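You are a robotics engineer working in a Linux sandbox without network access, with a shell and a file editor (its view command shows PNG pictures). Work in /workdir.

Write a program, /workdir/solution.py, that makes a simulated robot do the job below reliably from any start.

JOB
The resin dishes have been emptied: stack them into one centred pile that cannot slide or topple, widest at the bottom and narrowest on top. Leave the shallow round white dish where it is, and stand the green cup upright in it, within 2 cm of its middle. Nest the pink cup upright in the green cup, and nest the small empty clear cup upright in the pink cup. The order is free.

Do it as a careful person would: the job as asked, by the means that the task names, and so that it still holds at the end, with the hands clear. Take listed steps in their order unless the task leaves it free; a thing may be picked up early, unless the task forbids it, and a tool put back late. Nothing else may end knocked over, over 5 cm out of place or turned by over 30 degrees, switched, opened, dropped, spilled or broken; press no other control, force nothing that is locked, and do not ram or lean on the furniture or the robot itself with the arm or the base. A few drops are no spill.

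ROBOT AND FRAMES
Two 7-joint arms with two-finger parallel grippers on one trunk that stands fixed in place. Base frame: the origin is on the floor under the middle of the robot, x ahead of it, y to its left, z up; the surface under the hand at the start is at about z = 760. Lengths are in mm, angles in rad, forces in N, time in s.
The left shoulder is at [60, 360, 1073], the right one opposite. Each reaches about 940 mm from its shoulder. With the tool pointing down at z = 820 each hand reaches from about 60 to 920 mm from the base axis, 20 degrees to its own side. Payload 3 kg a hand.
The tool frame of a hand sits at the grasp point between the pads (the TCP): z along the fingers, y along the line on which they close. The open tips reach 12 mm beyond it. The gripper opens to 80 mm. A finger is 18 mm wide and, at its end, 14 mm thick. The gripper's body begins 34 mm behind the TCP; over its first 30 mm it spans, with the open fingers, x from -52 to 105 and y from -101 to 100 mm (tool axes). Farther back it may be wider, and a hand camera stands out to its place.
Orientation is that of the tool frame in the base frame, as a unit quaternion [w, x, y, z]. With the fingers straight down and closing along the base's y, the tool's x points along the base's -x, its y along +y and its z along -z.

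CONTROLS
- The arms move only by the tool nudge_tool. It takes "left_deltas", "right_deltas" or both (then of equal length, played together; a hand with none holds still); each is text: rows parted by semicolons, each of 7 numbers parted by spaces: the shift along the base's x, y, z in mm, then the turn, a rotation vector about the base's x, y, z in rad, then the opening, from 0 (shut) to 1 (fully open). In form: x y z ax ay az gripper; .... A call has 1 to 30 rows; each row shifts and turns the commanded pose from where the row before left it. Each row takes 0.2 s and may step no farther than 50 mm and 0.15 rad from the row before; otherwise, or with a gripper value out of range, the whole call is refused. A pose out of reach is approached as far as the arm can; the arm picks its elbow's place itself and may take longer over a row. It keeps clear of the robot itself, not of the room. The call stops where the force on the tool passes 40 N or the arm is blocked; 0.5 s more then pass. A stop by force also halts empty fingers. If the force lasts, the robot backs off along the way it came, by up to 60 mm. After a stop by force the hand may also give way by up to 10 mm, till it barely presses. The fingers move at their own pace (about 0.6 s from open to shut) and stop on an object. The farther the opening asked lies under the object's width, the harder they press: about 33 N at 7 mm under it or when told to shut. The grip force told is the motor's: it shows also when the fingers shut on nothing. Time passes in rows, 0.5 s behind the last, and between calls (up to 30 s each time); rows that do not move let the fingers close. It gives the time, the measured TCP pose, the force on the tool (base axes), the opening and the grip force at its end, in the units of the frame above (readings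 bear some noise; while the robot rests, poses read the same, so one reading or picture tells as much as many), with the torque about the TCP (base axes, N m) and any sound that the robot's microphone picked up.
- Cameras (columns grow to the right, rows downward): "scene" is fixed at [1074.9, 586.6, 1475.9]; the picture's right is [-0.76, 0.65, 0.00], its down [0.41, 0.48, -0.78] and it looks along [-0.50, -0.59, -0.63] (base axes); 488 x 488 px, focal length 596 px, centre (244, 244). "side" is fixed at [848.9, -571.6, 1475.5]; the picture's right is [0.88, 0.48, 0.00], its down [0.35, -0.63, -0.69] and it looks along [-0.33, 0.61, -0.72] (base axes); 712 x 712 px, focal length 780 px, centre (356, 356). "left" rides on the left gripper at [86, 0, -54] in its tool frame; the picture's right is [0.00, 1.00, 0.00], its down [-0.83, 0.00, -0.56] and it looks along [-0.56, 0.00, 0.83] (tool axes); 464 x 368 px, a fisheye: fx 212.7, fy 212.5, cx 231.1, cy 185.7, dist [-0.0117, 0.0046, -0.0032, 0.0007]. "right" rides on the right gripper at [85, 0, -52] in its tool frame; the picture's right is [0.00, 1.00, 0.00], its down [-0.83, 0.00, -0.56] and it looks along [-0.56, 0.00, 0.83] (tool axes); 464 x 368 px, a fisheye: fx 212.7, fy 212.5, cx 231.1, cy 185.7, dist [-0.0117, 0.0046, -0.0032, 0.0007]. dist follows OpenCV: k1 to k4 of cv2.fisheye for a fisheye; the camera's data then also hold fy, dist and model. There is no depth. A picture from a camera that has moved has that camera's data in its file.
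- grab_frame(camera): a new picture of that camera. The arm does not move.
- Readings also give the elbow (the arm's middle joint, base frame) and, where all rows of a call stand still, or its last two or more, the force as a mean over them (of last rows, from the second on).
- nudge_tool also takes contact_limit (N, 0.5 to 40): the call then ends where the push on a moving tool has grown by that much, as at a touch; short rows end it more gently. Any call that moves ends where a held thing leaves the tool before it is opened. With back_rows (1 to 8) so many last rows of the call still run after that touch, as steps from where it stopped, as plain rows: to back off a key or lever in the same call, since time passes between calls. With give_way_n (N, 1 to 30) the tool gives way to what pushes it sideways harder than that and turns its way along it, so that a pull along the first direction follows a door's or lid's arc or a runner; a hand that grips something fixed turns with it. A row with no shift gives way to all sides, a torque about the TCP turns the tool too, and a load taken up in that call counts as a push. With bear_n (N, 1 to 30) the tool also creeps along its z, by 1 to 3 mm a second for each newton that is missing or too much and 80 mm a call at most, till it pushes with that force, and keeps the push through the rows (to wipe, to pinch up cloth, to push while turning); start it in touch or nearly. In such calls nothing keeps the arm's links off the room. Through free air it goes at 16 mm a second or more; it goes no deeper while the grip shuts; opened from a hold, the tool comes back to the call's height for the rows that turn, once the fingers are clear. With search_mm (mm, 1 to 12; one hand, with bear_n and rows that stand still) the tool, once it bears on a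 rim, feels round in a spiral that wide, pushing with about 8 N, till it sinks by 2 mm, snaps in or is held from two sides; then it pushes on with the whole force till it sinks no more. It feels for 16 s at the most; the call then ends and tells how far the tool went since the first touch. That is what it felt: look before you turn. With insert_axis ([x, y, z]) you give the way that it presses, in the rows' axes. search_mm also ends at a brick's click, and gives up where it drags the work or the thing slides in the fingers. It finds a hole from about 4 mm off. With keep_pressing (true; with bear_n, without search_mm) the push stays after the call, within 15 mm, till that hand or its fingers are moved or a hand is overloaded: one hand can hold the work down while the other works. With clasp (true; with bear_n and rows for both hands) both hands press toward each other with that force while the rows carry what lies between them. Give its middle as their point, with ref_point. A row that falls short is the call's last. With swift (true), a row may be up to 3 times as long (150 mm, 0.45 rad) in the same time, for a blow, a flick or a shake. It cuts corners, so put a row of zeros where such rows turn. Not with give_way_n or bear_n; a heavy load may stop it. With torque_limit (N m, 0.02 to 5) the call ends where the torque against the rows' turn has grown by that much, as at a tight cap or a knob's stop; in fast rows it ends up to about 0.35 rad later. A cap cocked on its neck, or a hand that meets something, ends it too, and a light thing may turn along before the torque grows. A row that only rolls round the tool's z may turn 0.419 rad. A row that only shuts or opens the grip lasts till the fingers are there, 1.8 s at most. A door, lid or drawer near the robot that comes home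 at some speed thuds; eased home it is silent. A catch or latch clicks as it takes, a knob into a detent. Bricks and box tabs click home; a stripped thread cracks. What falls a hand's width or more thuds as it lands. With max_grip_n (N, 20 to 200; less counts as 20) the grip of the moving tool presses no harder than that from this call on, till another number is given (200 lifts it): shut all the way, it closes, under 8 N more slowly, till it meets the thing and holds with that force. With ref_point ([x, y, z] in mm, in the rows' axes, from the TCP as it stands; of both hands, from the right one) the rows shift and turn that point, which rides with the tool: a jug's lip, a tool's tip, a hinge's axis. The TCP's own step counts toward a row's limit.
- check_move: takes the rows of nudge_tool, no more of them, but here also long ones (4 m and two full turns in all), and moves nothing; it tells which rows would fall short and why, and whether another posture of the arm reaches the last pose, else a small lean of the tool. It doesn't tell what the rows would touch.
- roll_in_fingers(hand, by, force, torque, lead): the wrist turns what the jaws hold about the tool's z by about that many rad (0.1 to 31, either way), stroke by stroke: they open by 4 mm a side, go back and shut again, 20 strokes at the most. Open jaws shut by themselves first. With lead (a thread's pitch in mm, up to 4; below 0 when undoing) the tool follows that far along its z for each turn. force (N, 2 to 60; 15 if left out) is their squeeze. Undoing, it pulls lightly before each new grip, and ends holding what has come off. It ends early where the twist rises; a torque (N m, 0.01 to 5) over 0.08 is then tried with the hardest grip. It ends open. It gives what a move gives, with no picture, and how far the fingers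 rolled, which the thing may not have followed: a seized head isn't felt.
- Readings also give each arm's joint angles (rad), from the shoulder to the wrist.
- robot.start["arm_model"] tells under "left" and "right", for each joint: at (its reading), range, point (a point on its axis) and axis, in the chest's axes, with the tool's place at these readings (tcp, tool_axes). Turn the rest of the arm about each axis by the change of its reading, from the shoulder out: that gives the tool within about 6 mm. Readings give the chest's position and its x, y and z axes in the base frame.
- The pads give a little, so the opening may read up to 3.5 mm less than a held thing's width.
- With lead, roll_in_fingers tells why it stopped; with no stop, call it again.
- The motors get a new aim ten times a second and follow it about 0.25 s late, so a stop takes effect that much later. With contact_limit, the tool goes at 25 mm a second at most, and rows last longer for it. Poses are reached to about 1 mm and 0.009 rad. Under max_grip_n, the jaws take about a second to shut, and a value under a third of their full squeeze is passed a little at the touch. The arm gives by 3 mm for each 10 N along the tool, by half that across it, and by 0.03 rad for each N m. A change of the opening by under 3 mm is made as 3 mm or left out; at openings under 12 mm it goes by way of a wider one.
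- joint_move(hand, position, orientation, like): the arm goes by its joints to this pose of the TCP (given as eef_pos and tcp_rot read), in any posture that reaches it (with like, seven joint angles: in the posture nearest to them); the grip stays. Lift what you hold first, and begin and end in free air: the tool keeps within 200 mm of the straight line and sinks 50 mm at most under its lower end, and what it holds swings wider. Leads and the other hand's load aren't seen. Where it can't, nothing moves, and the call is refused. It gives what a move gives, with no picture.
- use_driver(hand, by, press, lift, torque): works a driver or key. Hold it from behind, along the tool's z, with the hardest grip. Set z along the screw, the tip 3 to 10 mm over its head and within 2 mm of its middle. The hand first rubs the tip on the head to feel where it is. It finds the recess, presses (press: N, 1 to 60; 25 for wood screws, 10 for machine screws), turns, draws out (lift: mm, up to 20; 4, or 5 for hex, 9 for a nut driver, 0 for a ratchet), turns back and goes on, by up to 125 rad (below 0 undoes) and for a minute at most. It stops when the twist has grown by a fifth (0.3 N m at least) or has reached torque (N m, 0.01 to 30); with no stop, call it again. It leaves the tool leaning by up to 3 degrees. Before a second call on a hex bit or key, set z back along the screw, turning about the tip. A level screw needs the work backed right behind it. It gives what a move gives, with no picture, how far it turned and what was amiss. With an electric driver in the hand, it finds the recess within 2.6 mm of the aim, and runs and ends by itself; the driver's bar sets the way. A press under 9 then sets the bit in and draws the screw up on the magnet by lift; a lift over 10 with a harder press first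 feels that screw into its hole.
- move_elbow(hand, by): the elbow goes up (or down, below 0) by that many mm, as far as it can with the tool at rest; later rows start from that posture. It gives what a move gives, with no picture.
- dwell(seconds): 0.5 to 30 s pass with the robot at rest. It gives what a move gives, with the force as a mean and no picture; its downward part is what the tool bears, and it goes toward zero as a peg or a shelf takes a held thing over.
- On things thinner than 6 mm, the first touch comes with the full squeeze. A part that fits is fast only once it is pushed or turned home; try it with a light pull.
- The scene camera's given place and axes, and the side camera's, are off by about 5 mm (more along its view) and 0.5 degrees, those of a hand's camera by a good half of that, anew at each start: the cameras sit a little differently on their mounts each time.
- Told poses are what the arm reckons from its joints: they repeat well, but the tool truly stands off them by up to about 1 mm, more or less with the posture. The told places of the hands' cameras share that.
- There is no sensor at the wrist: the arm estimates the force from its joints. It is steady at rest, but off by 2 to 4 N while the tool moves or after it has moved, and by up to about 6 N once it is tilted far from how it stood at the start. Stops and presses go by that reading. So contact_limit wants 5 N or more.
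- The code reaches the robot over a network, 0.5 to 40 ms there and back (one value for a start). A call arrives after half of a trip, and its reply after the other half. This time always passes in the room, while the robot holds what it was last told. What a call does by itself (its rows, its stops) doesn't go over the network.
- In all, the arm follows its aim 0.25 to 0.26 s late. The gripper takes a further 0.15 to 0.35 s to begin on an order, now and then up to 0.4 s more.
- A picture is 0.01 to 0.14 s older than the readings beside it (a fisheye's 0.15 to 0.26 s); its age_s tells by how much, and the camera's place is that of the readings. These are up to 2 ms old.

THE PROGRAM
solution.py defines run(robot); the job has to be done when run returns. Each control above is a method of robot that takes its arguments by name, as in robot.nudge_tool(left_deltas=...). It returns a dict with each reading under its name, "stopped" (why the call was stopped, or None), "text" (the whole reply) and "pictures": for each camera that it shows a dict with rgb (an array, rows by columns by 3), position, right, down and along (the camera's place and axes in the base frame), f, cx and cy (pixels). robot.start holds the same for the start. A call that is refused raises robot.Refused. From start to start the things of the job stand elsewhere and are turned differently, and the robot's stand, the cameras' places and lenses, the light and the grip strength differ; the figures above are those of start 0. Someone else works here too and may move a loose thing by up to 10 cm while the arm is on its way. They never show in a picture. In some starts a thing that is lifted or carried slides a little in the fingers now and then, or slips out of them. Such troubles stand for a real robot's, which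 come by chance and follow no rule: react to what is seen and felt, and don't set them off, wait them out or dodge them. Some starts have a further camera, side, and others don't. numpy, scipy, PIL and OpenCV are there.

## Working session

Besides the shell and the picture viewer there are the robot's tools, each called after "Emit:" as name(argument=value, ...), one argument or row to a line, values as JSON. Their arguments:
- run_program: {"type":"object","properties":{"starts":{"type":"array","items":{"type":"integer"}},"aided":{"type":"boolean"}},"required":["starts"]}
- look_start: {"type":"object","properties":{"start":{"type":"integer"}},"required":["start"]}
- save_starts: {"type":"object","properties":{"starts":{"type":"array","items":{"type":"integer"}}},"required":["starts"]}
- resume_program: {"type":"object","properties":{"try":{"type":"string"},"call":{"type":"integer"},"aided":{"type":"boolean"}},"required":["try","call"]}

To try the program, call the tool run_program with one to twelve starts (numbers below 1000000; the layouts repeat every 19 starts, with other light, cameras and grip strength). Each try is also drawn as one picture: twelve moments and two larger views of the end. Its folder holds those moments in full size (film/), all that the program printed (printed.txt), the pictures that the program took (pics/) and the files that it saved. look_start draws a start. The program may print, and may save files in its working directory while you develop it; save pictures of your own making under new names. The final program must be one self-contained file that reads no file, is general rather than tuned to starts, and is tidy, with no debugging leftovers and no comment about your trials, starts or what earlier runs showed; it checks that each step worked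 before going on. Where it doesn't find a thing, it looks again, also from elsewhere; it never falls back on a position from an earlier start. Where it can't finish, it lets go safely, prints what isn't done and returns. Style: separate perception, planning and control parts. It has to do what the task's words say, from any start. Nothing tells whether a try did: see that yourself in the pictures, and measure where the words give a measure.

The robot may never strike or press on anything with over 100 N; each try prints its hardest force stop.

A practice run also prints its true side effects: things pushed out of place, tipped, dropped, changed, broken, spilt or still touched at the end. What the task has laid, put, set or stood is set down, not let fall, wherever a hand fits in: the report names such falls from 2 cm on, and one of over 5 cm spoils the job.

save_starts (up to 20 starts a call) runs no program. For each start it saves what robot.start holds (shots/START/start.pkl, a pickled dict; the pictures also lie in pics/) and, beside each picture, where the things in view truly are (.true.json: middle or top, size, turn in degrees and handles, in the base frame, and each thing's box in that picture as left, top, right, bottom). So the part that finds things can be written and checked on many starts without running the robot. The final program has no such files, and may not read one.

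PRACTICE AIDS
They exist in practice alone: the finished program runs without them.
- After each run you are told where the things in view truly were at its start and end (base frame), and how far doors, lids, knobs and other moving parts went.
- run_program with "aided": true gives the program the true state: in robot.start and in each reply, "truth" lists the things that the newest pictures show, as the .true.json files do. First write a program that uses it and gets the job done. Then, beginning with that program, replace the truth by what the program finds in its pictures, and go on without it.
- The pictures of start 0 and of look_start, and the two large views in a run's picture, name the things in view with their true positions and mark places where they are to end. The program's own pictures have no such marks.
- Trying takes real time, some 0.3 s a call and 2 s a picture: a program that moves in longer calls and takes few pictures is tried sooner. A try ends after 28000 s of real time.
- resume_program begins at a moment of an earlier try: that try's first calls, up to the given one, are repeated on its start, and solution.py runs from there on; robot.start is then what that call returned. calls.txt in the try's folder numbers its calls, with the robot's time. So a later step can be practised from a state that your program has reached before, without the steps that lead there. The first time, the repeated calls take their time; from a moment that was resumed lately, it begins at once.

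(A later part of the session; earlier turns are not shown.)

Emit:
run_program(
  starts=[100,101,102,103,104,105,106,107,108,109,110,111],
)

```text
start 100: the program ran to its end; ended at 144 s after 111 calls; force stops 0; side effects: none; picture: runs/012_start100/film.png
truly, at the start (base frame, mm): green silicone cup middle [695.0, -316.0, 788.0], turned -112.0 degrees; coaster mould middle [541.0, 5.0, 768.0], turned 26.0 degrees; pink silicone cup middle [505.0, 160.0, 788.0], turned 4.0 degrees; spare cup middle [646.0, 235.0, 793.0], turned -124.0 degrees; kitchen scale tare button middle [759.0, 315.0, 779.0], slid to -0.0 (shut 0.0, open 2.0)
truly, at the end (base frame, mm): green silicone cup middle [541.0, 5.0, 792.0], turned -69.0 degrees; coaster mould middle [541.0, 5.0, 768.0], turned 26.0 degrees; pink silicone cup middle [542.0, 5.0, 817.0], turned 24.0 degrees; spare cup middle [541.0, 6.0, 829.0], turned -155.0 degrees; silver key clip middle [555.0, -711.0, 762.0], turned -90.0 degrees; stir stick middle [680.0, 640.0, 761.0], turned -87.0 degrees; brass key clip middle [545.0, -756.0, 762.0], turned -90.0 degrees; art brush middle [745.0, -590.0, 765.0], turned -88.0 degrees; kitchen scale tare button middle [759.0, 315.0, 779.0], slid to -0.0 (shut 0.0, open 2.0); sanding block middle [700.0, -735.0, 775.0], turned 0.0 degrees; oval flag charm middle [682.0, -841.0, 912.0], turned -90.0 degrees; rough glitter coaster middle [818.0, -555.0, 764.0], turned -90.0 degrees; key ring middle [514.0, -845.0, 766.0], turned 10.0 degrees; key ring middle [542.0, -845.0, 766.0], turned -91.0 degrees
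truly, parts that move: kitchen scale tare button slides from 0 (shut) to 2 (open) mm: -0 at the start, -0 to -0 on the way, -0 at the end; letter mould left edge turns from 0 (shut) to 80 (open) degrees: 0 at the start, 0 to 0 on the way, 0 at the end; letter mould right edge turns from 0 (shut) to 80 (open) degrees: 0 at the start, 0 to 0 on the way, 0 at the end; charm mould left edge turns from 0 (shut) to 80 (open) degrees: 0 at the start, 0 to 0 on the way, 0 at the end; charm mould right edge turns from 0 (shut) to 80 (open) degrees: -0 at the start, -0 to -0 on the way, -0 at the end; timer dial turns from 0 (shut) to 355 (open) degrees: 0 at the start, 0 to 0 on the way, 0 at the end
Setback: the cup slipped out of the fingers.
Done: the green, pink and clear cups are nested in the white dish.

start 101: the program ran to its end; ended at 109 s after 87 calls; force stops 0; side effects: none; picture: runs/012_start101/film.png
truly, at the start (base frame, mm): green silicone cup middle [593.0, -255.0, 788.0], turned -105.0 degrees; coaster mould middle [615.0, -101.0, 768.0], turned -76.0 degrees; pink silicone cup middle [803.0, -15.0, 788.0], turned 17.0 degrees; spare cup middle [601.0, 262.0, 793.0], turned 73.0 degrees; silver key clip middle [655.0, -611.0, 762.0], turned -90.0 degrees
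truly, at the end (base frame, mm): green silicone cup middle [615.0, -101.0, 792.0], turned -94.0 degrees; coaster mould middle [615.0, -101.0, 768.0], turned -76.0 degrees; pink silicone cup middle [615.0, -101.0, 816.0], turned 17.0 degrees; spare cup middle [616.0, -101.0, 829.0], turned 43.0 degrees; silver key clip middle [655.0, -611.0, 762.0], turned -90.0 degrees; brass key clip middle [645.0, -656.0, 762.0], turned -90.0 degrees; key ring middle [614.0, -774.0, 766.0], turned 35.0 degrees; stir stick middle [684.0, 732.0, 761.0], turned -94.0 degrees; key ring middle [642.0, -774.0, 766.0], turned -65.0 degrees; sanding block middle [800.0, -635.0, 775.0], turned 0.0 degrees; fittings tray middle [645.0, -790.0, 768.0], turned -90.0 degrees; stir stick middle [716.0, 740.0, 761.0], turned -89.0 degrees; timer dial middle [615.0, 840.0, 808.0], turned to 0.0 degrees (shut 0.0, open 355.0); key ring middle [641.0, -803.0, 766.0], turned -40.0 degrees; art brush middle [845.0, -490.0, 765.0], turned -88.0 degrees
truly, parts that move: kitchen scale tare button slides from 0 (shut) to 2 (open) mm: -0 at the start, -0 to -0 on the way, -0 at the end; letter mould left edge turns from 0 (shut) to 80 (open) degrees: 0 at the start, 0 to 0 on the way, 0 at the end; letter mould right edge turns from 0 (shut) to 80 (open) degrees: 0 at the start, 0 to 0 on the way, 0 at the end; charm mould left edge turns from 0 (shut) to 80 (open) degrees: 0 at the start, 0 to 0 on the way, 0 at the end; charm mould right edge turns from 0 (shut) to 80 (open) degrees: -0 at the start, -0 to -0 on the way, -0 at the end; timer dial turns from 0 (shut) to 355 (open) degrees: 0 at the start, 0 to 0 on the way, 0 at the end
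Done: the green, pink and clear cups are nested in the white dish.

start 102: the program ran to its end; ended at 140 s after 111 calls; force stops 0; side effects: none; picture: runs/012_start102/film.png
truly, at the start (base frame, mm): green silicone cup middle [574.0, -517.0, 788.0], turned -81.0 degrees; coaster mould middle [583.0, -237.0, 768.0], turned -125.0 degrees; pink silicone cup middle [610.0, 30.0, 788.0], turned -165.0 degrees; spare cup middle [593.0, 150.0, 793.0], turned -82.0 degrees; resin l letter middle [819.0, 27.0, 766.0], turned -90.0 degrees; letter mould right edge middle [844.0, 32.0, 765.0], turned to 0.0 degrees (shut 0.0, open 80.0); letter mould middle [845.0, 100.0, 765.0], turned -90.0 degrees; charm mould left edge middle [845.0, -68.0, 762.0], turned to 0.0 degrees (shut 0.0, open 80.0); letter mould left edge middle [843.0, 166.0, 765.0], turned to 0.0 degrees (shut 0.0, open 80.0)
truly, at the end (base frame, mm): green silicone cup middle [584.0, -237.0, 792.0], turned -51.0 degrees; coaster mould middle [583.0, -237.0, 768.0], turned -125.0 degrees; pink silicone cup middle [584.0, -237.0, 816.0], turned 153.0 degrees; spare cup middle [584.0, -237.0, 828.0], turned -110.0 degrees; stir stick middle [584.0, 632.0, 761.0], turned -94.0 degrees; stir stick middle [616.0, 640.0, 761.0], turned -89.0 degrees; timer dial middle [515.0, 740.0, 808.0], turned to 0.0 degrees (shut 0.0, open 355.0); stir stick middle [648.0, 632.0, 761.0], turned -92.0 degrees; silver key clip middle [555.0, -711.0, 762.0], turned -90.0 degrees; kitchen timer middle [515.0, 740.0, 777.0], turned -90.0 degrees; stir stick middle [680.0, 640.0, 761.0], turned -87.0 degrees; brass key clip middle [545.0, -756.0, 762.0], turned -90.0 degrees; art brush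 middle [745.0, -590.0, 765.0], turned -88.0 degrees; kitchen scale tare button middle [759.0, 315.0, 779.0], slid to -0.0 (shut 0.0, open 2.0); sanding block middle [700.0, -735.0, 775.0], turned 0.0 degrees; oval flag charm middle [682.0, -841.0, 912.0], turned -90.0 degrees
truly, parts that move: letter mould right edge turns from 0 (shut) to 80 (open) degrees: 0 at the start, 0 to 0 on the way, 0 at the end; charm mould left edge turns from 0 (shut) to 80 (open) degrees: 0 at the start, 0 to 0 on the way, 0 at the end; letter mould left edge turns from 0 (shut) to 80 (open) degrees: 0 at the start, 0 to 0 on the way, 0 at the end; kitchen scale tare button slides from 0 (shut) to 2 (open) mm: -0 at the start, -0 to -0 on the way, -0 at the end; charm mould right edge turns from 0 (shut) to 80 (open) degrees: -0 at the start, -0 to -0 on the way, -0 at the end; silver key clip gate turns from 0 (shut) to 30 (open) degrees: -0 at the start, -0 to -0 on the way, -0 at the end; brass key clip gate turns from 0 (shut) to 30 (open) degrees: -0 at the start, -0 to -0 on the way, -0 at the end; timer dial turns from 0 (shut) to 355 (open) degrees: 0 at the start, 0 to 0 on the way, 0 at the end
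Setback: the cup slipped out of the fingers.
Done: the green, pink and clear cups are nested in the white dish.

start 103: the program ran to its end; ended at 113 s after 83 calls; force stops 0; side effects: none; picture: runs/012_start103/film.png
truly, at the start (base frame, mm): green silicone cup middle [594.0, -442.0, 788.0], turned 53.0 degrees; coaster mould middle [717.0, -66.0, 768.0], turned 174.0 degrees; pink silicone cup middle [591.0, 56.0, 788.0], turned 137.0 degrees; spare cup middle [653.0, 185.0, 793.0], turned -29.0 degrees; resin l letter middle [819.0, 76.0, 766.0], turned -90.0 degrees; kitchen scale tare button middle [759.0, 365.0, 779.0], slid to -0.0 (shut 0.0, open 2.0); letter mould middle [845.0, 150.0, 765.0], turned -90.0 degrees; letter mould left edge middle [843.0, 216.0, 765.0], turned to 0.0 degrees (shut 0.0, open 80.0); letter mould right edge middle [844.0, 82.0, 765.0], turned to 0.0 degrees (shut 0.0, open 80.0)
truly, at the end (base frame, mm): green silicone cup middle [718.0, -66.0, 792.0], turned 84.0 degrees; coaster mould middle [717.0, -66.0, 768.0], turned 174.0 degrees; pink silicone cup middle [718.0, -66.0, 816.0], turned 116.0 degrees; spare cup middle [718.0, -66.0, 829.0], turned -48.0 degrees; silver key clip middle [555.0, -661.0, 762.0], turned -90.0 degrees; stir stick middle [584.0, 682.0, 761.0], turned -94.0 degrees; brass key clip middle [545.0, -706.0, 762.0], turned -90.0 degrees; stir stick middle [616.0, 690.0, 761.0], turned -89.0 degrees; stir stick middle [648.0, 682.0, 761.0], turned -92.0 degrees; art brush middle [745.0, -540.0, 765.0], turned -88.0 degrees; timer dial middle [515.0, 790.0, 808.0], turned to 0.0 degrees (shut 0.0, open 355.0); oval flag charm middle [682.0, -791.0, 912.0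], turned -90.0 degrees; kitchen scale tare button middle [759.0, 365.0, 779.0], slid to -0.0 (shut 0.0, open 2.0); sanding block middle [700.0, -685.0, 775.0], turned 0.0 degrees; stir stick middle [680.0, 690.0, 761.0], turned -87.0 degrees; kitchen timer middle [515.0, 790.0, 777.0], turned -90.0 degrees
truly, parts that move: kitchen scale tare button slides from 0 (shut) to 2 (open) mm: -0 at the start, -0 to -0 on the way, -0 at the end; letter mould left edge turns from 0 (shut) to 80 (open) degrees: 0 at the start, 0 to 0 on the way, 0 at the end; letter mould right edge turns from 0 (shut) to 80 (open) degrees: 0 at the start, 0 to 0 on the way, 0 at the end; charm mould left edge turns from 0 (shut) to 80 (open) degrees: 0 at the start, 0 to 0 on the way, 0 at the end; charm mould right edge turns from 0 (shut) to 80 (open) degrees: -0 at the start, -0 to -0 on the way, -0 at the end; timer dial turns from 0 (shut) to 355 (open) degrees: 0 at the start, 0 to 0 on the way, 0 at the end; silver key clip gate turns from 0 (shut) to 30 (open) degrees: -0 at the start, -0 to -0 on the way, -0 at the end; brass key clip gate turns from 0 (shut) to 30 (open) degrees: -0 at the start, -0 to -0 on the way, -0 at the end
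Done: the green, pink and clear cups are nested in the white dish.

start 104: the program ran to its end; ended at 152 s after 110 calls; force stops 0; side effects: none; picture: runs/012_start104/film.png
truly, at the start (base frame, mm): green silicone cup middle [604.0, -469.0, 788.0], turned -175.0 degrees; coaster mould middle [763.0, -343.0, 768.0], turned 40.0 degrees; pink silicone cup middle [673.0, 60.0, 788.0], turned -124.0 degrees; spare cup middle [760.0, 340.0, 793.0], turned 87.0 degrees
truly, at the end (base frame, mm): green silicone cup middle [766.0, -343.0, 792.0], turned -166.0 degrees; coaster mould middle [763.0, -343.0, 768.0], turned 40.0 degrees; pink silicone cup middle [766.0, -343.0, 817.0], turned -155.0 degrees; spare cup middle [765.0, -342.0, 829.0], turned 28.0 degrees; silver key clip middle [655.0, -661.0, 762.0], turned -90.0 degrees; brass key clip middle [645.0, -706.0, 762.0], turned -90.0 degrees; stir stick middle [684.0, 682.0, 761.0], turned -94.0 degrees; timer dial middle [615.0, 790.0, 808.0], turned to 0.0 degrees (shut 0.0, open 355.0); stir stick middle [716.0, 690.0, 761.0], turned -89.0 degrees; kitchen timer middle [615.0, 790.0, 777.0], turned -90.0 degrees; stir stick middle [748.0, 682.0, 761.0], turned -92.0 degrees; oval flag charm middle [782.0, -791.0, 912.0], turned -90.0 degrees; key ring middle [614.0, -824.0, 766.0], turned 35.0 degrees
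truly, parts that move: kitchen scale tare button slides from 0 (shut) to 2 (open) mm: -0 at the start, -0 to -0 on the way, -0 at the end; letter mould left edge turns from 0 (shut) to 80 (open) degrees: 0 at the start, 0 to 0 on the way, 0 at the end; letter mould right edge turns from 0 (shut) to 80 (open) degrees: 0 at the start, 0 to 0 on the way, 0 at the end; charm mould right edge turns from 0 (shut) to 80 (open) degrees: -0 at the start, -0 to -0 on the way, -0 at the end; charm mould left edge turns from 0 (shut) to 80 (open) degrees: 0 at the start, 0 to 0 on the way, 0 at the end; timer dial turns from 0 (shut) to 355 (open) degrees: 0 at the start, 0 to 0 on the way, 0 at the end; silver key clip gate turns from 0 (shut) to 30 (open) degrees: -0 at the start, -0 to -0 on the way, -0 at the end
Setback: the cup slipped out of the fingers.
Done: the green, pink and clear cups are nested in the white dish.

start 105: the program ran to its end; ended at 119 s after 91 calls; force stops 0; side effects: none; picture: runs/012_start105/film.png
truly, at the start (base frame, mm): green silicone cup middle [566.0, -311.0, 788.0], turned 26.0 degrees; coaster mould middle [590.0, -56.0, 768.0], turned 51.0 degrees; pink silicone cup middle [576.0, 85.0, 788.0], turned 152.0 degrees; spare cup middle [633.0, 291.0, 793.0], turned 178.0 degrees; block mould middle [880.0, -235.0, 773.0], turned -86.0 degrees; art brush middle [745.0, -540.0, 765.0], turned -88.0 degrees; charm mould right edge middle [845.0, -143.0, 762.0], turned to -0.0 degrees (shut 0.0, open 80.0); rough glitter coaster middle [818.0, -505.0, 764.0], turned -90.0 degrees; white resin blank middle [873.0, -118.0, 765.0], turned -90.0 degrees; charm mould middle [845.0, -80.0, 764.0], turned -90.0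 degrees
truly, at the end (base frame, mm): green silicone cup middle [591.0, -55.0, 792.0], turned 46.0 degrees; coaster mould middle [590.0, -56.0, 768.0], turned 51.0 degrees; pink silicone cup middle [591.0, -55.0, 817.0], turned 162.0 degrees; spare cup middle [591.0, -54.0, 829.0], turned 143.0 degrees; silver key clip middle [555.0, -661.0, 762.0], turned -90.0 degrees; stir stick middle [584.0, 682.0, 761.0], turned -94.0 degrees; brass key clip middle [545.0, -706.0, 762.0], turned -90.0 degrees; stir stick middle [616.0, 690.0, 761.0], turned -89.0 degrees; stir stick middle [648.0, 682.0, 761.0], turned -92.0 degrees; art brush middle [745.0, -540.0, 765.0], turned -88.0 degrees; timer dial middle [515.0, 790.0, 808.0], turned to 0.0 degrees (shut 0.0, open 355.0); oval flag charm middle [682.0, -791.0, 912.0], turned -90.0 degrees; kitchen scale tare button middle [759.0, 365.0, 779.0], slid to -0.0 (shut 0.0, open 2.0); sanding block middle [700.0, -685.0, 775.0], turned 0.0 degrees; stir stick middle [680.0, 690.0, 761.0], turned -87.0 degrees; kitchen timer middle [515.0, 790.0, 777.0], turned -90.0 degrees
truly, parts that move: charm mould right edge turns from 0 (shut) to 80 (open) degrees: -0 at the start, -0 to -0 on the way, -0 at the end; kitchen scale tare button slides from 0 (shut) to 2 (open) mm: -0 at the start, -0 to -0 on the way, -0 at the end; letter mould left edge turns from 0 (shut) to 80 (open) degrees: 0 at the start, 0 to 0 on the way, 0 at the end; letter mould right edge turns from 0 (shut) to 80 (open) degrees: 0 at the start, 0 to 0 on the way, 0 at the end; charm mould left edge turns from 0 (shut) to 80 (open) degrees: 0 at the start, 0 to 0 on the way, 0 at the end; timer dial turns from 0 (shut) to 355 (open) degrees: 0 at the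 start, 0 to 0 on the way, 0 at the end; silver key clip gate turns from 0 (shut) to 30 (open) degrees: -0 at the start, -0 to -0 on the way, -0 at the end
Done: the green, pink and clear cups are nested in the white dish.

start 106: the program ran to its end; ended at 119 s after 90 calls; force stops 0; side effects: none; picture: runs/012_start106/film.png
truly, at the start (base frame, mm): green silicone cup middle [615.0, -226.0, 788.0], turned -107.0 degrees; coaster mould middle [611.0, -74.0, 768.0], turned -65.0 degrees; pink silicone cup middle [822.0, -29.0, 788.0], turned 109.0 degrees; spare cup middle [748.0, 312.0, 793.0], turned 135.0 degrees
truly, at the end (base frame, mm): green silicone cup middle [609.0, -75.0, 792.0], turned -87.0 degrees; coaster mould middle [611.0, -74.0, 768.0], turned -65.0 degrees; pink silicone cup middle [609.0, -75.0, 816.0], turned 111.0 degrees; spare cup middle [610.0, -74.0, 829.0], turned 91.0 degrees; silver key clip middle [655.0, -661.0, 762.0], turned -90.0 degrees; brass key clip middle [645.0, -706.0, 762.0], turned -90.0 degrees; stir stick middle [684.0, 682.0, 761.0], turned -94.0 degrees; timer dial middle [615.0, 790.0, 808.0], turned to 0.0 degrees (shut 0.0, open 355.0); stir stick middle [716.0, 690.0, 761.0], turned -89.0 degrees; kitchen timer middle [615.0, 790.0, 777.0], turned -90.0 degrees; stir stick middle [748.0, 682.0, 761.0], turned -92.0 degrees; oval flag charm middle [782.0, -791.0, 912.0], turned -90.0 degrees; stir stick middle [780.0, 690.0, 761.0], turned -87.0 degrees
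truly, parts that move: kitchen scale tare button slides from 0 (shut) to 2 (open) mm: -0 at the start, -0 to -0 on the way, -0 at the end; letter mould left edge turns from 0 (shut) to 80 (open) degrees: 0 at the start, 0 to 0 on the way, 0 at the end; letter mould right edge turns from 0 (shut) to 80 (open) degrees: 0 at the start, 0 to 0 on the way, 0 at the end; charm mould right edge turns from 0 (shut) to 80 (open) degrees: -0 at the start, -0 to -0 on the way, -0 at the end; charm mould left edge turns from 0 (shut) to 80 (open) degrees: 0 at the start, 0 to 0 on the way, 0 at the end; timer dial turns from 0 (shut) to 355 (open) degrees: 0 at the start, 0 to 0 on the way, 0 at the end
Done: the green, pink and clear cups are nested in the white dish.

start 107: the program ran to its end; ended at 113 s after 89 calls; force stops 0; side effects: none; picture: runs/012_start107/film.png
truly, at the start (base frame, mm): green silicone cup middle [615.0, -314.0, 788.0], turned 51.0 degrees; coaster mould middle [606.0, -46.0, 768.0], turned -9.0 degrees; pink silicone cup middle [724.0, 82.0, 788.0], turned 173.0 degrees; spare cup middle [738.0, 276.0, 793.0], turned 144.0 degrees; kitchen scale tare button middle [859.0, 315.0, 779.0], slid to -0.0 (shut 0.0, open 2.0); letter mould left edge middle [943.0, 166.0, 765.0], turned to 0.0 degrees (shut 0.0, open 80.0)
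truly, at the end (base frame, mm): green silicone cup middle [607.0, -45.0, 792.0], turned 80.0 degrees; coaster mould middle [606.0, -46.0, 768.0], turned -9.0 degrees; pink silicone cup middle [607.0, -45.0, 816.0], turned 154.0 degrees; spare cup middle [607.0, -45.0, 829.0], turned 113.0 degrees; timer dial middle [615.0, 740.0, 808.0], turned to 0.0 degrees (shut 0.0, open 355.0); stir stick middle [684.0, 632.0, 761.0], turned -94.0 degrees; kitchen timer middle [615.0, 740.0, 777.0], turned -90.0 degrees; stir stick middle [716.0, 640.0, 761.0], turned -89.0 degrees; silver key clip middle [655.0, -711.0, 762.0], turned -90.0 degrees; stir stick middle [748.0, 632.0, 761.0], turned -92.0 degrees; brass key clip middle [645.0, -756.0, 762.0], turned -90.0 degrees; stir stick middle [780.0, 640.0, 761.0], turned -87.0 degrees
truly, parts that move: kitchen scale tare button slides from 0 (shut) to 2 (open) mm: -0 at the start, -0 to -0 on the way, -0 at the end; letter mould left edge turns from 0 (shut) to 80 (open) degrees: 0 at the start, 0 to 0 on the way, 0 at the end; letter mould right edge turns from 0 (shut) to 80 (open) degrees: 0 at the start, 0 to 0 on the way, 0 at the end; charm mould right edge turns from 0 (shut) to 80 (open) degrees: -0 at the start, -0 to -0 on the way, -0 at the end; charm mould left edge turns from 0 (shut) to 80 (open) degrees: 0 at the start, 0 to 0 on the way, 0 at the end; timer dial turns from 0 (shut) to 355 (open) degrees: 0 at the start, 0 to 0 on the way, 0 at the end
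Done: the green, pink and clear cups are nested in the white dish.

start 108: the program ran to its end; ended at 129 s after 91 calls; force stops 0; side effects: none; picture: runs/012_start108/film.png
truly, at the start (base frame, mm): green silicone cup middle [660.0, -288.0, 788.0], turned 58.0 degrees; coaster mould middle [766.0, -75.0, 768.0], turned 6.0 degrees; pink silicone cup middle [760.0, 158.0, 788.0], turned -83.0 degrees; spare cup middle [704.0, 314.0, 793.0], turned -58.0 degrees; kitchen scale tare button middle [809.0, 365.0, 779.0], slid to -0.0 (shut 0.0, open 2.0)
truly, at the end (base frame, mm): green silicone cup middle [766.0, -75.0, 792.0], turned 70.0 degrees; coaster mould middle [766.0, -75.0, 768.0], turned 6.0 degrees; pink silicone cup middle [766.0, -75.0, 817.0], turned -124.0 degrees; spare cup middle [766.0, -75.0, 829.0], turned -87.0 degrees; silver key clip middle [605.0, -661.0, 762.0], turned -90.0 degrees; brass key clip middle [595.0, -706.0, 762.0], turned -90.0 degrees; art brush middle [795.0, -540.0, 765.0], turned -88.0 degrees; oval flag charm middle [732.0, -791.0, 912.0], turned -90.0 degrees; sanding block middle [750.0, -685.0, 775.0], turned 0.0 degrees; key ring middle [591.0, -795.0, 766.0], turned -91.0 degrees; kitchen scale tare button middle [809.0, 365.0, 779.0], slid to -0.0 (shut 0.0, open 2.0); key ring middle [619.0, -801.0, 766.0], turned -90.0 degrees; key ring middle [564.0, -824.0, 766.0], turned 35.0 degrees; key ring middle [592.0, -824.0, 766.0], turned -65.0 degrees
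truly, parts that move: kitchen scale tare button slides from 0 (shut) to 2 (open) mm: -0 at the start, -0 to -0 on the way, -0 at the end; letter mould left edge turns from 0 (shut) to 80 (open) degrees: 0 at the start, 0 to 0 on the way, 0 at the end; letter mould right edge turns from 0 (shut) to 80 (open) degrees: 0 at the start, 0 to 0 on the way, 0 at the end; charm mould left edge turns from 0 (shut) to 80 (open) degrees: 0 at the start, 0 to 0 on the way, 0 at the end; charm mould right edge turns from 0 (shut) to 80 (open) degrees: -0 at the start, -0 to -0 on the way, -0 at the end
Done: the green, pink and clear cups are nested in the white dish.

start 109: the program ran to its end; ended at 115 s after 87 calls; force stops 0; side effects: none; picture: runs/012_start109/film.png
truly, at the start (base frame, mm): green silicone cup middle [726.0, -310.0, 788.0], turned -65.0 degrees; coaster mould middle [577.0, -79.0, 768.0], turned -173.0 degrees; pink silicone cup middle [758.0, 28.0, 788.0], turned -35.0 degrees; spare cup middle [582.0, 240.0, 793.0], turned -35.0 degrees; kitchen scale tare button middle [809.0, 315.0, 779.0], slid to -0.0 (shut 0.0, open 2.0)
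truly, at the end (base frame, mm): green silicone cup middle [578.0, -79.0, 792.0], turned -35.0 degrees; coaster mould middle [577.0, -79.0, 768.0], turned -173.0 degrees; pink silicone cup middle [578.0, -79.0, 816.0], turned -42.0 degrees; spare cup middle [579.0, -79.0, 828.0], turned -65.0 degrees; stir stick middle [634.0, 632.0, 761.0], turned -94.0 degrees; timer dial middle [565.0, 740.0, 808.0], turned to 0.0 degrees (shut 0.0, open 355.0); stir stick middle [666.0, 640.0, 761.0], turned -89.0 degrees; kitchen timer middle [565.0, 740.0, 777.0], turned -90.0 degrees; silver key clip middle [605.0, -711.0, 762.0], turned -90.0 degrees; stir stick middle [698.0, 632.0, 761.0], turned -92.0 degrees; brass key clip middle [595.0, -756.0, 762.0], turned -90.0 degrees; stir stick middle [730.0, 640.0, 761.0], turned -87.0 degrees; art brush middle [795.0, -590.0, 765.0], turned -88.0 degrees; kitchen scale tare button middle [809.0, 315.0, 779.0], slid to -0.0 (shut 0.0, open 2.0); sanding block middle [750.0, -735.0, 775.0], turned 0.0 degrees
truly, parts that move: kitchen scale tare button slides from 0 (shut) to 2 (open) mm: -0 at the start, -0 to -0 on the way, -0 at the end; letter mould left edge turns from 0 (shut) to 80 (open) degrees: 0 at the start, 0 to 0 on the way, 0 at the end; letter mould right edge turns from 0 (shut) to 80 (open) degrees: 0 at the start, 0 to 0 on the way, 0 at the end; charm mould right edge turns from 0 (shut) to 80 (open) degrees: -0 at the start, -0 to -0 on the way, -0 at the end; charm mould left edge turns from 0 (shut) to 80 (open) degrees: 0 at the start, 0 to 0 on the way, 0 at the end; timer dial turns from 0 (shut) to 355 (open) degrees: 0 at the start, 0 to 0 on the way, 0 at the end
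Done: the green, pink and clear cups are nested in the white dish.

start 110: the program ran to its end; ended at 130 s after 91 calls; force stops 0; side effects: none; picture: runs/012_start110/film.png
truly, at the start (base frame, mm): green silicone cup middle [749.0, -114.0, 788.0], turned -147.0 degrees; coaster mould middle [611.0, -160.0, 768.0], turned -21.0 degrees; pink silicone cup middle [778.0, 105.0, 788.0], turned -4.0 degrees; spare cup middle [662.0, 308.0, 793.0], turned -147.0 degrees; kitchen scale tare button middle [859.0, 315.0, 779.0], slid to -0.0 (shut 0.0, open 2.0); charm mould right edge middle [945.0, -193.0, 762.0], turned to -0.0 degrees (shut 0.0, open 80.0); charm mould middle [945.0, -130.0, 764.0], turned -90.0 degrees
truly, at the end (base frame, mm): green silicone cup middle [611.0, -161.0, 792.0], turned -147.0 degrees; coaster mould middle [611.0, -160.0, 768.0], turned -21.0 degrees; pink silicone cup middle [611.0, -161.0, 816.0], turned -23.0 degrees; spare cup middle [611.0, -161.0, 829.0], turned -177.0 degrees; silver key clip middle [655.0, -711.0, 762.0], turned -90.0 degrees; brass key clip middle [645.0, -756.0, 762.0], turned -90.0 degrees
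truly, parts that move: kitchen scale tare button slides from 0 (shut) to 2 (open) mm: -0 at the start, -0 to -0 on the way, -0 at the end; charm mould right edge turns from 0 (shut) to 80 (open) degrees: -0 at the start, -0 to -0 on the way, -0 at the end; letter mould left edge turns from 0 (shut) to 80 (open) degrees: 0 at the start, 0 to 0 on the way, 0 at the end; letter mould right edge turns from 0 (shut) to 80 (open) degrees: 0 at the start, 0 to 0 on the way, 0 at the end; charm mould left edge turns from 0 (shut) to 80 (open) degrees: 0 at the start, 0 to 0 on the way, 0 at the end; timer dial turns from 0 (shut) to 355 (open) degrees: 0 at the start, 0 to 0 on the way, 0 at the end
Done: the green, pink and clear cups are nested in the white dish.

start 111: the program ran to its end; ended at 114 s after 86 calls; force stops 0; side effects: none; picture: runs/012_start111/film.png
truly, at the start (base frame, mm): green silicone cup middle [495.0, -351.0, 788.0], turned -16.0 degrees; coaster mould middle [533.0, -139.0, 768.0], turned -165.0 degrees; pink silicone cup middle [534.0, 146.0, 788.0], turned 108.0 degrees; spare cup middle [701.0, 79.0, 793.0], turned -116.0 degrees; kitchen scale tare button middle [759.0, 365.0, 779.0], slid to -0.0 (shut 0.0, open 2.0); letter mould left edge middle [843.0, 216.0, 765.0], turned to 0.0 degrees (shut 0.0, open 80.0); resin l letter middle [819.0, 76.0, 766.0], turned -90.0 degrees; letter mould middle [845.0, 150.0, 765.0], turned -90.0 degrees; letter mould right edge middle [844.0, 82.0, 765.0], turned to 0.0 degrees (shut 0.0, open 80.0); charm mould left edge middle [845.0, -18.0, 762.0], turned to 0.0 degrees (shut 0.0, open 80.0); kitchen scale middle [845.0, 420.0, 769.0], turned -90.0 degrees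; lid middle [1020.0, 320.0, 903.0], turned -90.0 degrees; round flag charm middle [872.0, -38.0, 765.0], turned -90.0 degrees; charm mould middle [845.0, -80.0, 764.0], turned -90.0 degrees
truly, at the end (base frame, mm): green silicone cup middle [533.0, -139.0, 792.0], turned 14.0 degrees; coaster mould middle [533.0, -139.0, 768.0], turned -165.0 degrees; pink silicone cup middle [534.0, -139.0, 816.0], turned 88.0 degrees; spare cup middle [533.0, -138.0, 828.0], turned -146.0 degrees; silver key clip middle [555.0, -661.0, 762.0], turned -90.0 degrees; stir stick middle [584.0, 682.0, 761.0], turned -94.0 degrees; brass key clip middle [545.0, -706.0, 762.0], turned -90.0 degrees; stir stick middle [648.0, 682.0, 761.0], turned -92.0 degrees; art brush middle [745.0, -540.0, 765.0], turned -88.0 degrees; timer dial middle [515.0, 790.0, 808.0], turned to 0.0 degrees (shut 0.0, open 355.0); oval flag charm middle [682.0, -791.0, 912.0], turned -90.0 degrees; kitchen scale tare button middle [759.0, 365.0, 779.0], slid to -0.0 (shut 0.0, open 2.0); sanding block middle [700.0, -685.0, 775.0], turned 0.0 degrees; stir stick middle [680.0, 690.0, 761.0], turned -87.0 degrees; kitchen timer middle [515.0, 790.0, 777.0], turned -90.0 degrees; key ring middle [514.0, -795.0, 766.0], turned 10.0 degrees
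truly, parts that move: kitchen scale tare button slides from 0 (shut) to 2 (open) mm: -0 at the start, -0 to -0 on the way, -0 at the end; letter mould left edge turns from 0 (shut) to 80 (open) degrees: 0 at the start, 0 to 0 on the way, 0 at the end; letter mould right edge turns from 0 (shut) to 80 (open) degrees: 0 at the start, 0 to 0 on the way, 0 at the end; charm mould left edge turns from 0 (shut) to 80 (open) degrees: 0 at the start, 0 to 0 on the way, 0 at the end; charm mould right edge turns from 0 (shut) to 80 (open) degrees: -0 at the start, -0 to -0 on the way, -0 at the end; timer dial turns from 0 (shut) to 355 (open) degrees: 0 at the start, 0 to 0 on the way, 0 at the end; brass key clip gate turns from 0 (shut) to 30 (open) degrees: -0 at the start, -0 to -0 on the way, -0 at the end
Done: the green, pink and clear cups are nested in the white dish.
```

```bash
cd /workdir && for s in 100 102 104; do echo == $s; cat runs/012_start$s/out.txt | cut -c1-170; done; cat dev/show.py
```

```text
== 100
  #4 t3.6 locate survey green cup [ 694.2 -317.1  787.5] tilt 0 score 0.57 (1.7s)
  #4 t3.6 locate survey pink cup [503.8 158.3 787.5] tilt 0 score 0.46 (1.7s)
  #4 t3.6 locate survey clear cup [645.2 232.4 792.5] tilt 0 score 0.49 (1.7s)
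  #4 t3.6 locate survey white dish [542.2   2.4 768.5] tilt 0 score 0.47 (2.1s)
  #9 t17.2 locate inspect white dish [539.9   3.2 768.5] tilt 0 score 0.51 (0.3s)
PLAN green cup right pitch 0.0 yaws 0.00 0.70 seat effort 1.7 (1.9s)
  #13 t25.3 locate confirm green cup [ 695.  -316.5  787.5] tilt 0 score 0.53 (0.1s)
  #15 t27.2 locate confirm green cup [ 694.6 -316.4  787.5] tilt 0 score 0.57 (0.2s)
  #17 t29.8 fit_held pick green cup [ 694.1 -316.4  787.7] tilt 0 score 0.54 (0.1s)
  #23 t35.8 fit_held check_grip green cup [ 694.1 -316.4  814.1] tilt 0 score 0.50 (0.1s)
  #24 t38.4 STOP follow<go<carry<aim: stopped in row 6 (right hand): the held thing left the tool; the commanded pose is now the measured one
Setback: the cup slipped out of the fingers.
  #31 t45.7 locate inspect green cup [ 676.2 -275.5  787.5] tilt 0 score 0.61 (0.2s)
PLAN green cup right pitch 0.0 yaws 0.17 0.70 seat effort 1.7 (1.4s)
  #34 t48.6 locate confirm green cup [ 676.7 -275.6  787.5] tilt 0 score 0.55 (0.1s)
  #36 t50.5 locate confirm green cup [ 676.3 -275.7  787.5] tilt 0 score 0.57 (0.2s)
  #40 t54.9 fit_held pick green cup [ 676.2 -275.5  788. ] tilt 0 score 0.54 (0.1s)
  #46 t60.9 fit_held check_grip green cup [ 675.8 -274.9  814.8] tilt 0 score 0.50 (0.1s)
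  #48 t65.8 fit_held check_grip green cup [539.    3.  815.3] tilt 0 score 0.54 (0.1s)
  #48 t65.8 fit_standing sight_support white dish [540.7   4.8 768.5] tilt 0 score 0.40 (0.1s)
  #58 t76.5 locate inspect green cup [541.2   4.8 791.5] tilt 0 score 0.60 (0.2s)
PLAN pink cup right pitch 0.0 yaws 0.35 0.70 seat effort 5.4 (0.3s)
  #61 t79.1 locate confirm pink cup [505.3 159.2 787.5] tilt 0 score 0.60 (0.1s)
  #63 t81.0 locate confirm pink cup [504.8 159.6 787.5] tilt 0 score 0.60 (0.2s)
  #67 t85.4 fit_held pick pink cup [504.7 159.4 788.1] tilt 0 score 0.55 (0.1s)
  #73 t92.5 fit_held check_grip pink cup [504.1 159.7 813.5] tilt 0 score 0.53 (0.1s)
  #75 t95.9 fit_held check_grip pink cup [541.    5.1 856.4] tilt 0 score 0.54 (0.1s)
  #75 t95.9 fit_standing sight_support green cup [541.2   4.5 791.5] tilt 0 score 0.44 (0.1s)
  #85 t107.1 locate inspect pink cup [542.4   5.3 815.5] tilt 0 score 0.56 (0.2s)
PLAN clear cup left pitch 0.0 yaws -0.17 -0.70 seat effort 5.4 (0.9s)
  #89 t114.3 locate confirm clear cup [645.  234.5 792.5] tilt 0 score 0.56 (0.1s)
  #91 t116.0 locate confirm clear cup [644.9 234.9 792.5] tilt 0 score 0.55 (0.2s)
  #93 t118.3 fit_held pick clear cup [644.5 235.2 792.8] tilt 1 score 0.53 (0.1s)
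  #99 t124.7 fit_held check_grip clear cup [645.7 234.8 819.1] tilt 1 score 0.52 (0.1s)
  #101 t129.3 fit_held check_grip clear cup [541.3   4.9 885.5] tilt 0 score 0.49 (0.1s)
  #101 t129.3 fit_standing sight_support pink cup [541.6   4.4 815.5] tilt 0 score 0.46 (0.1s)
  #110 t139.9 locate inspect clear cup [540.6   5.4 826.5] tilt 0 score 0.51 (0.2s)
Done: the green, pink and clear cups are nested in the white dish.
END []
== 102
  #4 t4.9 locate survey green cup [ 572.7 -514.4  787.5] tilt 0 score 0.60 (1.8s)
  #4 t4.9 locate survey pink cup [611.1  29.4 787.5] tilt 0 score 0.60 (1.7s)
  #4 t4.9 locate survey clear cup [593.1 149.2 792.5] tilt 0 score 0.47 (1.7s)
  #4 t4.9 locate survey white dish [ 584.  -236.7  768.5] tilt 0 score 0.53 (2.2s)
  #9 t17.6 locate inspect white dish [ 583.2 -237.   768.5] tilt 0 score 0.49 (0.3s)
PLAN green cup right pitch 0.0 yaws -0.35 0.17 seat effort 1.7 (0.8s)
  #12 t20.7 locate confirm green cup [ 573.4 -517.5  787.5] tilt 0 score 0.58 (0.1s)
  #14 t22.6 locate confirm green cup [ 573.  -517.3  787.5] tilt 0 score 0.61 (0.2s)
  #16 t25.1 fit_held pick green cup [ 573.1 -516.9  787.5] tilt 0 score 0.52 (0.1s)
  #17 t28.1 STOP set_fingers<take_hold<pick<transfer: stopped in row 2 (right hand): the held thing left the tool; the commanded pose is now the measured one
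  #22 t32.2 fit_held check_grip green cup [ 573.6 -516.8  814.9] tilt 0 score 0.52 (0.1s)
  #24 t36.6 fit_held check_grip green cup [ 581.8 -236.7  815.7] tilt 1 score 0.51 (0.1s)
  #24 t36.6 fit_standing sight_support white dish [ 584.2 -237.2  768.5] tilt 0 score 0.42 (0.1s)
  #34 t47.1 locate inspect green cup [ 583.7 -237.   791.5] tilt 0 score 0.59 (0.2s)
PLAN pink cup right pitch 0.0 yaws 1.40 0.17 seat effort 5.6 (0.8s)
  #37 t50.9 locate confirm pink cup [609.9  29.2 787.5] tilt 0 score 0.59 (0.1s)
  #39 t52.8 locate confirm pink cup [609.6  28.8 787.5] tilt 0 score 0.60 (0.2s)
  #42 t56.2 fit_held pick pink cup [609.8  28.6 788. ] tilt 0 score 0.55 (0.1s)
  #49 t64.0 fit_held check_grip pink cup [609.9  30.2 815.1] tilt 0 score 0.46 (0.1s)
  #50 t64.9 STOP follow<go<carry<aim: stopped in row 1 (right hand): the held thing left the tool; the commanded pose is now the measured one
  #52 t68.2 STOP follow<go<carry<aim: stopped in row 8 (right hand): the held thing left the tool; the commanded pose is now the measured one
Setback: the cup slipped out of the fingers.
  #59 t75.3 locate inspect pink cup [603.4 -61.5 787.5] tilt 0 score 0.62 (0.2s)
PLAN pink cup right pitch 0.0 yaws 0.35 0.17 seat effort 5.0 (0.8s)
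  #62 t77.6 locate confirm pink cup [603.1 -60.9 787.5] tilt 0 score 0.59 (0.1s)
  #64 t79.5 locate confirm pink cup [602.9 -61.6 787.5] tilt 0 score 0.60 (0.2s)
  #67 t82.8 fit_held pick pink cup [602.7 -61.6 787.7] tilt 0 score 0.55 (0.1s)
  #72 t90.2 STOP follow<go<transfer<advance: stopped in row 3 (right hand): the held thing left the tool; the commanded pose is now the measured one
  #74 t91.8 fit_held check_grip pink cup [602.8 -61.8 813.9] tilt 0 score 0.46 (0.1s)
  #76 t95.3 fit_held check_grip pink cup [ 582.5 -236.7  856.5] tilt 0 score 0.53 (0.1s)
  #76 t95.3 fit_standing sight_support green cup [ 583.1 -237.7  791.5] tilt 0 score 0.41 (0.1s)
  #85 t105.4 locate inspect pink cup [ 583.6 -236.9  815.5] tilt 0 score 0.62 (0.2s)
PLAN clear cup right pitch 0.0 yaws 0.70 0.17 seat effort 5.4 (1.1s)
  #88 t109.9 locate confirm clear cup [591.6 148.2 792.5] tilt 0 score 0.55 (0.1s)
  #90 t111.6 locate confirm clear cup [591.3 148.4 792.5] tilt 0 score 0.54 (0.2s)
  #93 t114.8 fit_held pick clear cup [591.1 148.6 793.9] tilt 0 score 0.56 (0.1s)
  #99 t121.0 fit_held check_grip clear cup [592.9 149.8 820.7] tilt 1 score 0.51 (0.1s)
  #101 t127.3 fit_held check_grip clear cup [ 583.2 -237.2  885.7] tilt 1 score 0.48 (0.1s)
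  #101 t127.3 fit_standing sight_support pink cup [ 584.1 -235.9  815.5] tilt 0 score 0.44 (0.1s)
  #110 t137.5 locate inspect clear cup [ 584.8 -236.4  826.5] tilt 0 score 0.54 (0.3s)
Done: the green, pink and clear cups are nested in the white dish.
END []
== 104
  #4 t3.8 locate survey green cup [ 603.9 -470.7  787.5] tilt 0 score 0.62 (1.8s)
  #4 t3.8 locate survey pink cup [672.6  60.1 787.5] tilt 0 score 0.64 (1.8s)
  #4 t3.8 locate survey clear cup [757.1 339.2 792.5] tilt 0 score 0.41 (1.9s)
  #4 t3.8 locate survey white dish [ 761.3 -343.3  768.5] tilt 0 score 0.45 (2.1s)
  #9 t17.2 locate inspect white dish [ 762.6 -343.6  768.5] tilt 0 score 0.50 (0.3s)
PLAN green cup right pitch 0.0 yaws -0.17 0.00 seat effort 1.6 (0.5s)
  #12 t19.9 locate confirm green cup [ 603.  -469.4  787.5] tilt 0 score 0.58 (0.1s)
  #14 t21.8 locate confirm green cup [ 603.2 -469.4  787.5] tilt 0 score 0.59 (0.2s)
  #16 t24.3 fit_held pick green cup [ 603.6 -469.1  788.1] tilt 1 score 0.56 (0.1s)
  #22 t30.0 fit_held check_grip green cup [ 604.4 -469.3  814.2] tilt 0 score 0.50 (0.1s)
  #24 t33.4 fit_held check_grip green cup [ 762.1 -343.5  815.9] tilt 0 score 0.52 (0.1s)
  #24 t33.4 fit_standing sight_support white dish [ 763.7 -343.3  768.5] tilt 0 score 0.41 (0.1s)
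  #34 t44.2 locate inspect green cup [ 763.3 -343.   791.5] tilt 0 score 0.58 (0.2s)
PLAN pink cup right pitch 0.0 yaws 0.52 0.00 seat effort 4.9 (1.4s)
  #37 t49.2 locate confirm pink cup [672.7  58.7 787.5] tilt 0 score 0.60 (0.1s)
  #39 t51.1 locate confirm pink cup [672.7  59.  787.5] tilt 0 score 0.60 (0.2s)
  #41 t53.5 fit_held pick pink cup [672.8  59.  788.1] tilt 0 score 0.57 (0.1s)
  #47 t59.6 fit_held check_grip pink cup [673.   58.6 814.9] tilt 0 score 0.54 (0.1s)
  #50 t67.5 fit_held check_grip pink cup [ 762.3 -342.   856.6] tilt 0 score 0.55 (0.1s)
  #50 t67.5 fit_standing sight_support green cup [ 763.8 -343.3  791.5] tilt 0 score 0.45 (0.1s)
  #59 t77.8 locate inspect pink cup [ 766.  -342.6  815.5] tilt 0 score 0.55 (0.2s)
PLAN clear cup left pitch 0.0 yaws 0.00 -0.52 [680. -40.] effort 15.5 (1.6s)
  #63 t85.8 locate confirm clear cup [758.4 339.8 792.5] tilt 0 score 0.52 (0.1s)
  #65 t88.2 locate confirm clear cup [758.6 339.3 792.5] tilt 0 score 0.51 (0.2s)
  #67 t90.5 fit_held pick clear cup [757.8 339.3 794.2] tilt 0 score 0.55 (0.1s)
  #73 t96.4 fit_held check_grip clear cup [759.4 338.7 822.3] tilt 0 score 0.49 (0.1s)
  #74 t101.4 STOP follow<go<carry<transfer: stopped in row 17 (left hand): the held thing left the tool; the commanded pose is now the measured one
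Setback: the cup slipped out of the fingers.
  #81 t108.7 locate inspect clear cup [703.9  90.7 792.5] tilt 0 score 0.55 (0.2s)
PLAN clear cup right pitch 0.17 yaws 0.52 0.00 seat effort 6.5 (1.7s)
  #85 t117.9 locate confirm clear cup [703.2  91.  792.5] tilt 0 score 0.58 (0.1s)
  #87 t119.6 locate confirm clear cup [703.7  90.7 792.5] tilt 0 score 0.56 (0.2s)
  #91 t123.7 fit_held pick clear cup [704.5  90.5 793.4] tilt 0 score 0.55 (0.1s)
  #97 t129.8 fit_held check_grip clear cup [706.1  92.2 820.2] tilt 1 score 0.52 (0.1s)
  #100 t138.0 fit_held check_grip clear cup [ 764.9 -342.5  885.7] tilt 1 score 0.45 (0.1s)
  #100 t138.0 fit_standing sight_support pink cup [ 766.2 -343.3  815.5] tilt 0 score 0.44 (0.1s)
  #109 t148.7 locate inspect clear cup [ 765.6 -343.   826.5] tilt 0 score 0.53 (0.2s)
Done: the green, pink and clear cups are nested in the white dish.
END []
import sys,pickle,numpy as np
N={'green silicone cup':'G','pink silicone cup':'P','spare cup':'C','coaster mould':'D'}
log=pickle.load(open(sys.argv[1]+'/log.pkl','rb')); a,b=int(sys.argv[2]),int(sys.argv[3]); which=sys.argv[4]; hand='left'
for i,(name,kw,r,tag) in enumerate(log):
    for k in kw:
        if k.endswith('_deltas'): hand=k[:-7]
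    if not a<=i<=b: continue
    s='%3d %-6s %-28s'%(i,name[:6],tag[:28])
    if 'left_eef_pos' in r: s+=' t%.1f %s %s w%.1f g%.1f F%s'%(r['time'],hand[0],r[hand+'_eef_pos'],r[hand+'_grip_width'],r[hand+'_grip_force'],np.round(r[hand+'_ft_force']).astype(int))
    for t in r.get('truth',[]):
        if N.get(t['name'],'-') in which: s+=' %s%s/%s'%(N[t['name']],[int(x) for x in t['centre']],t['tilt'])
    if r.get('stopped'): s+=' STOP'
    for k in r:
        if 'sound' in k or 'heard' in k: s+=' %s=%s'%(k,r[k])
    print(s)
```

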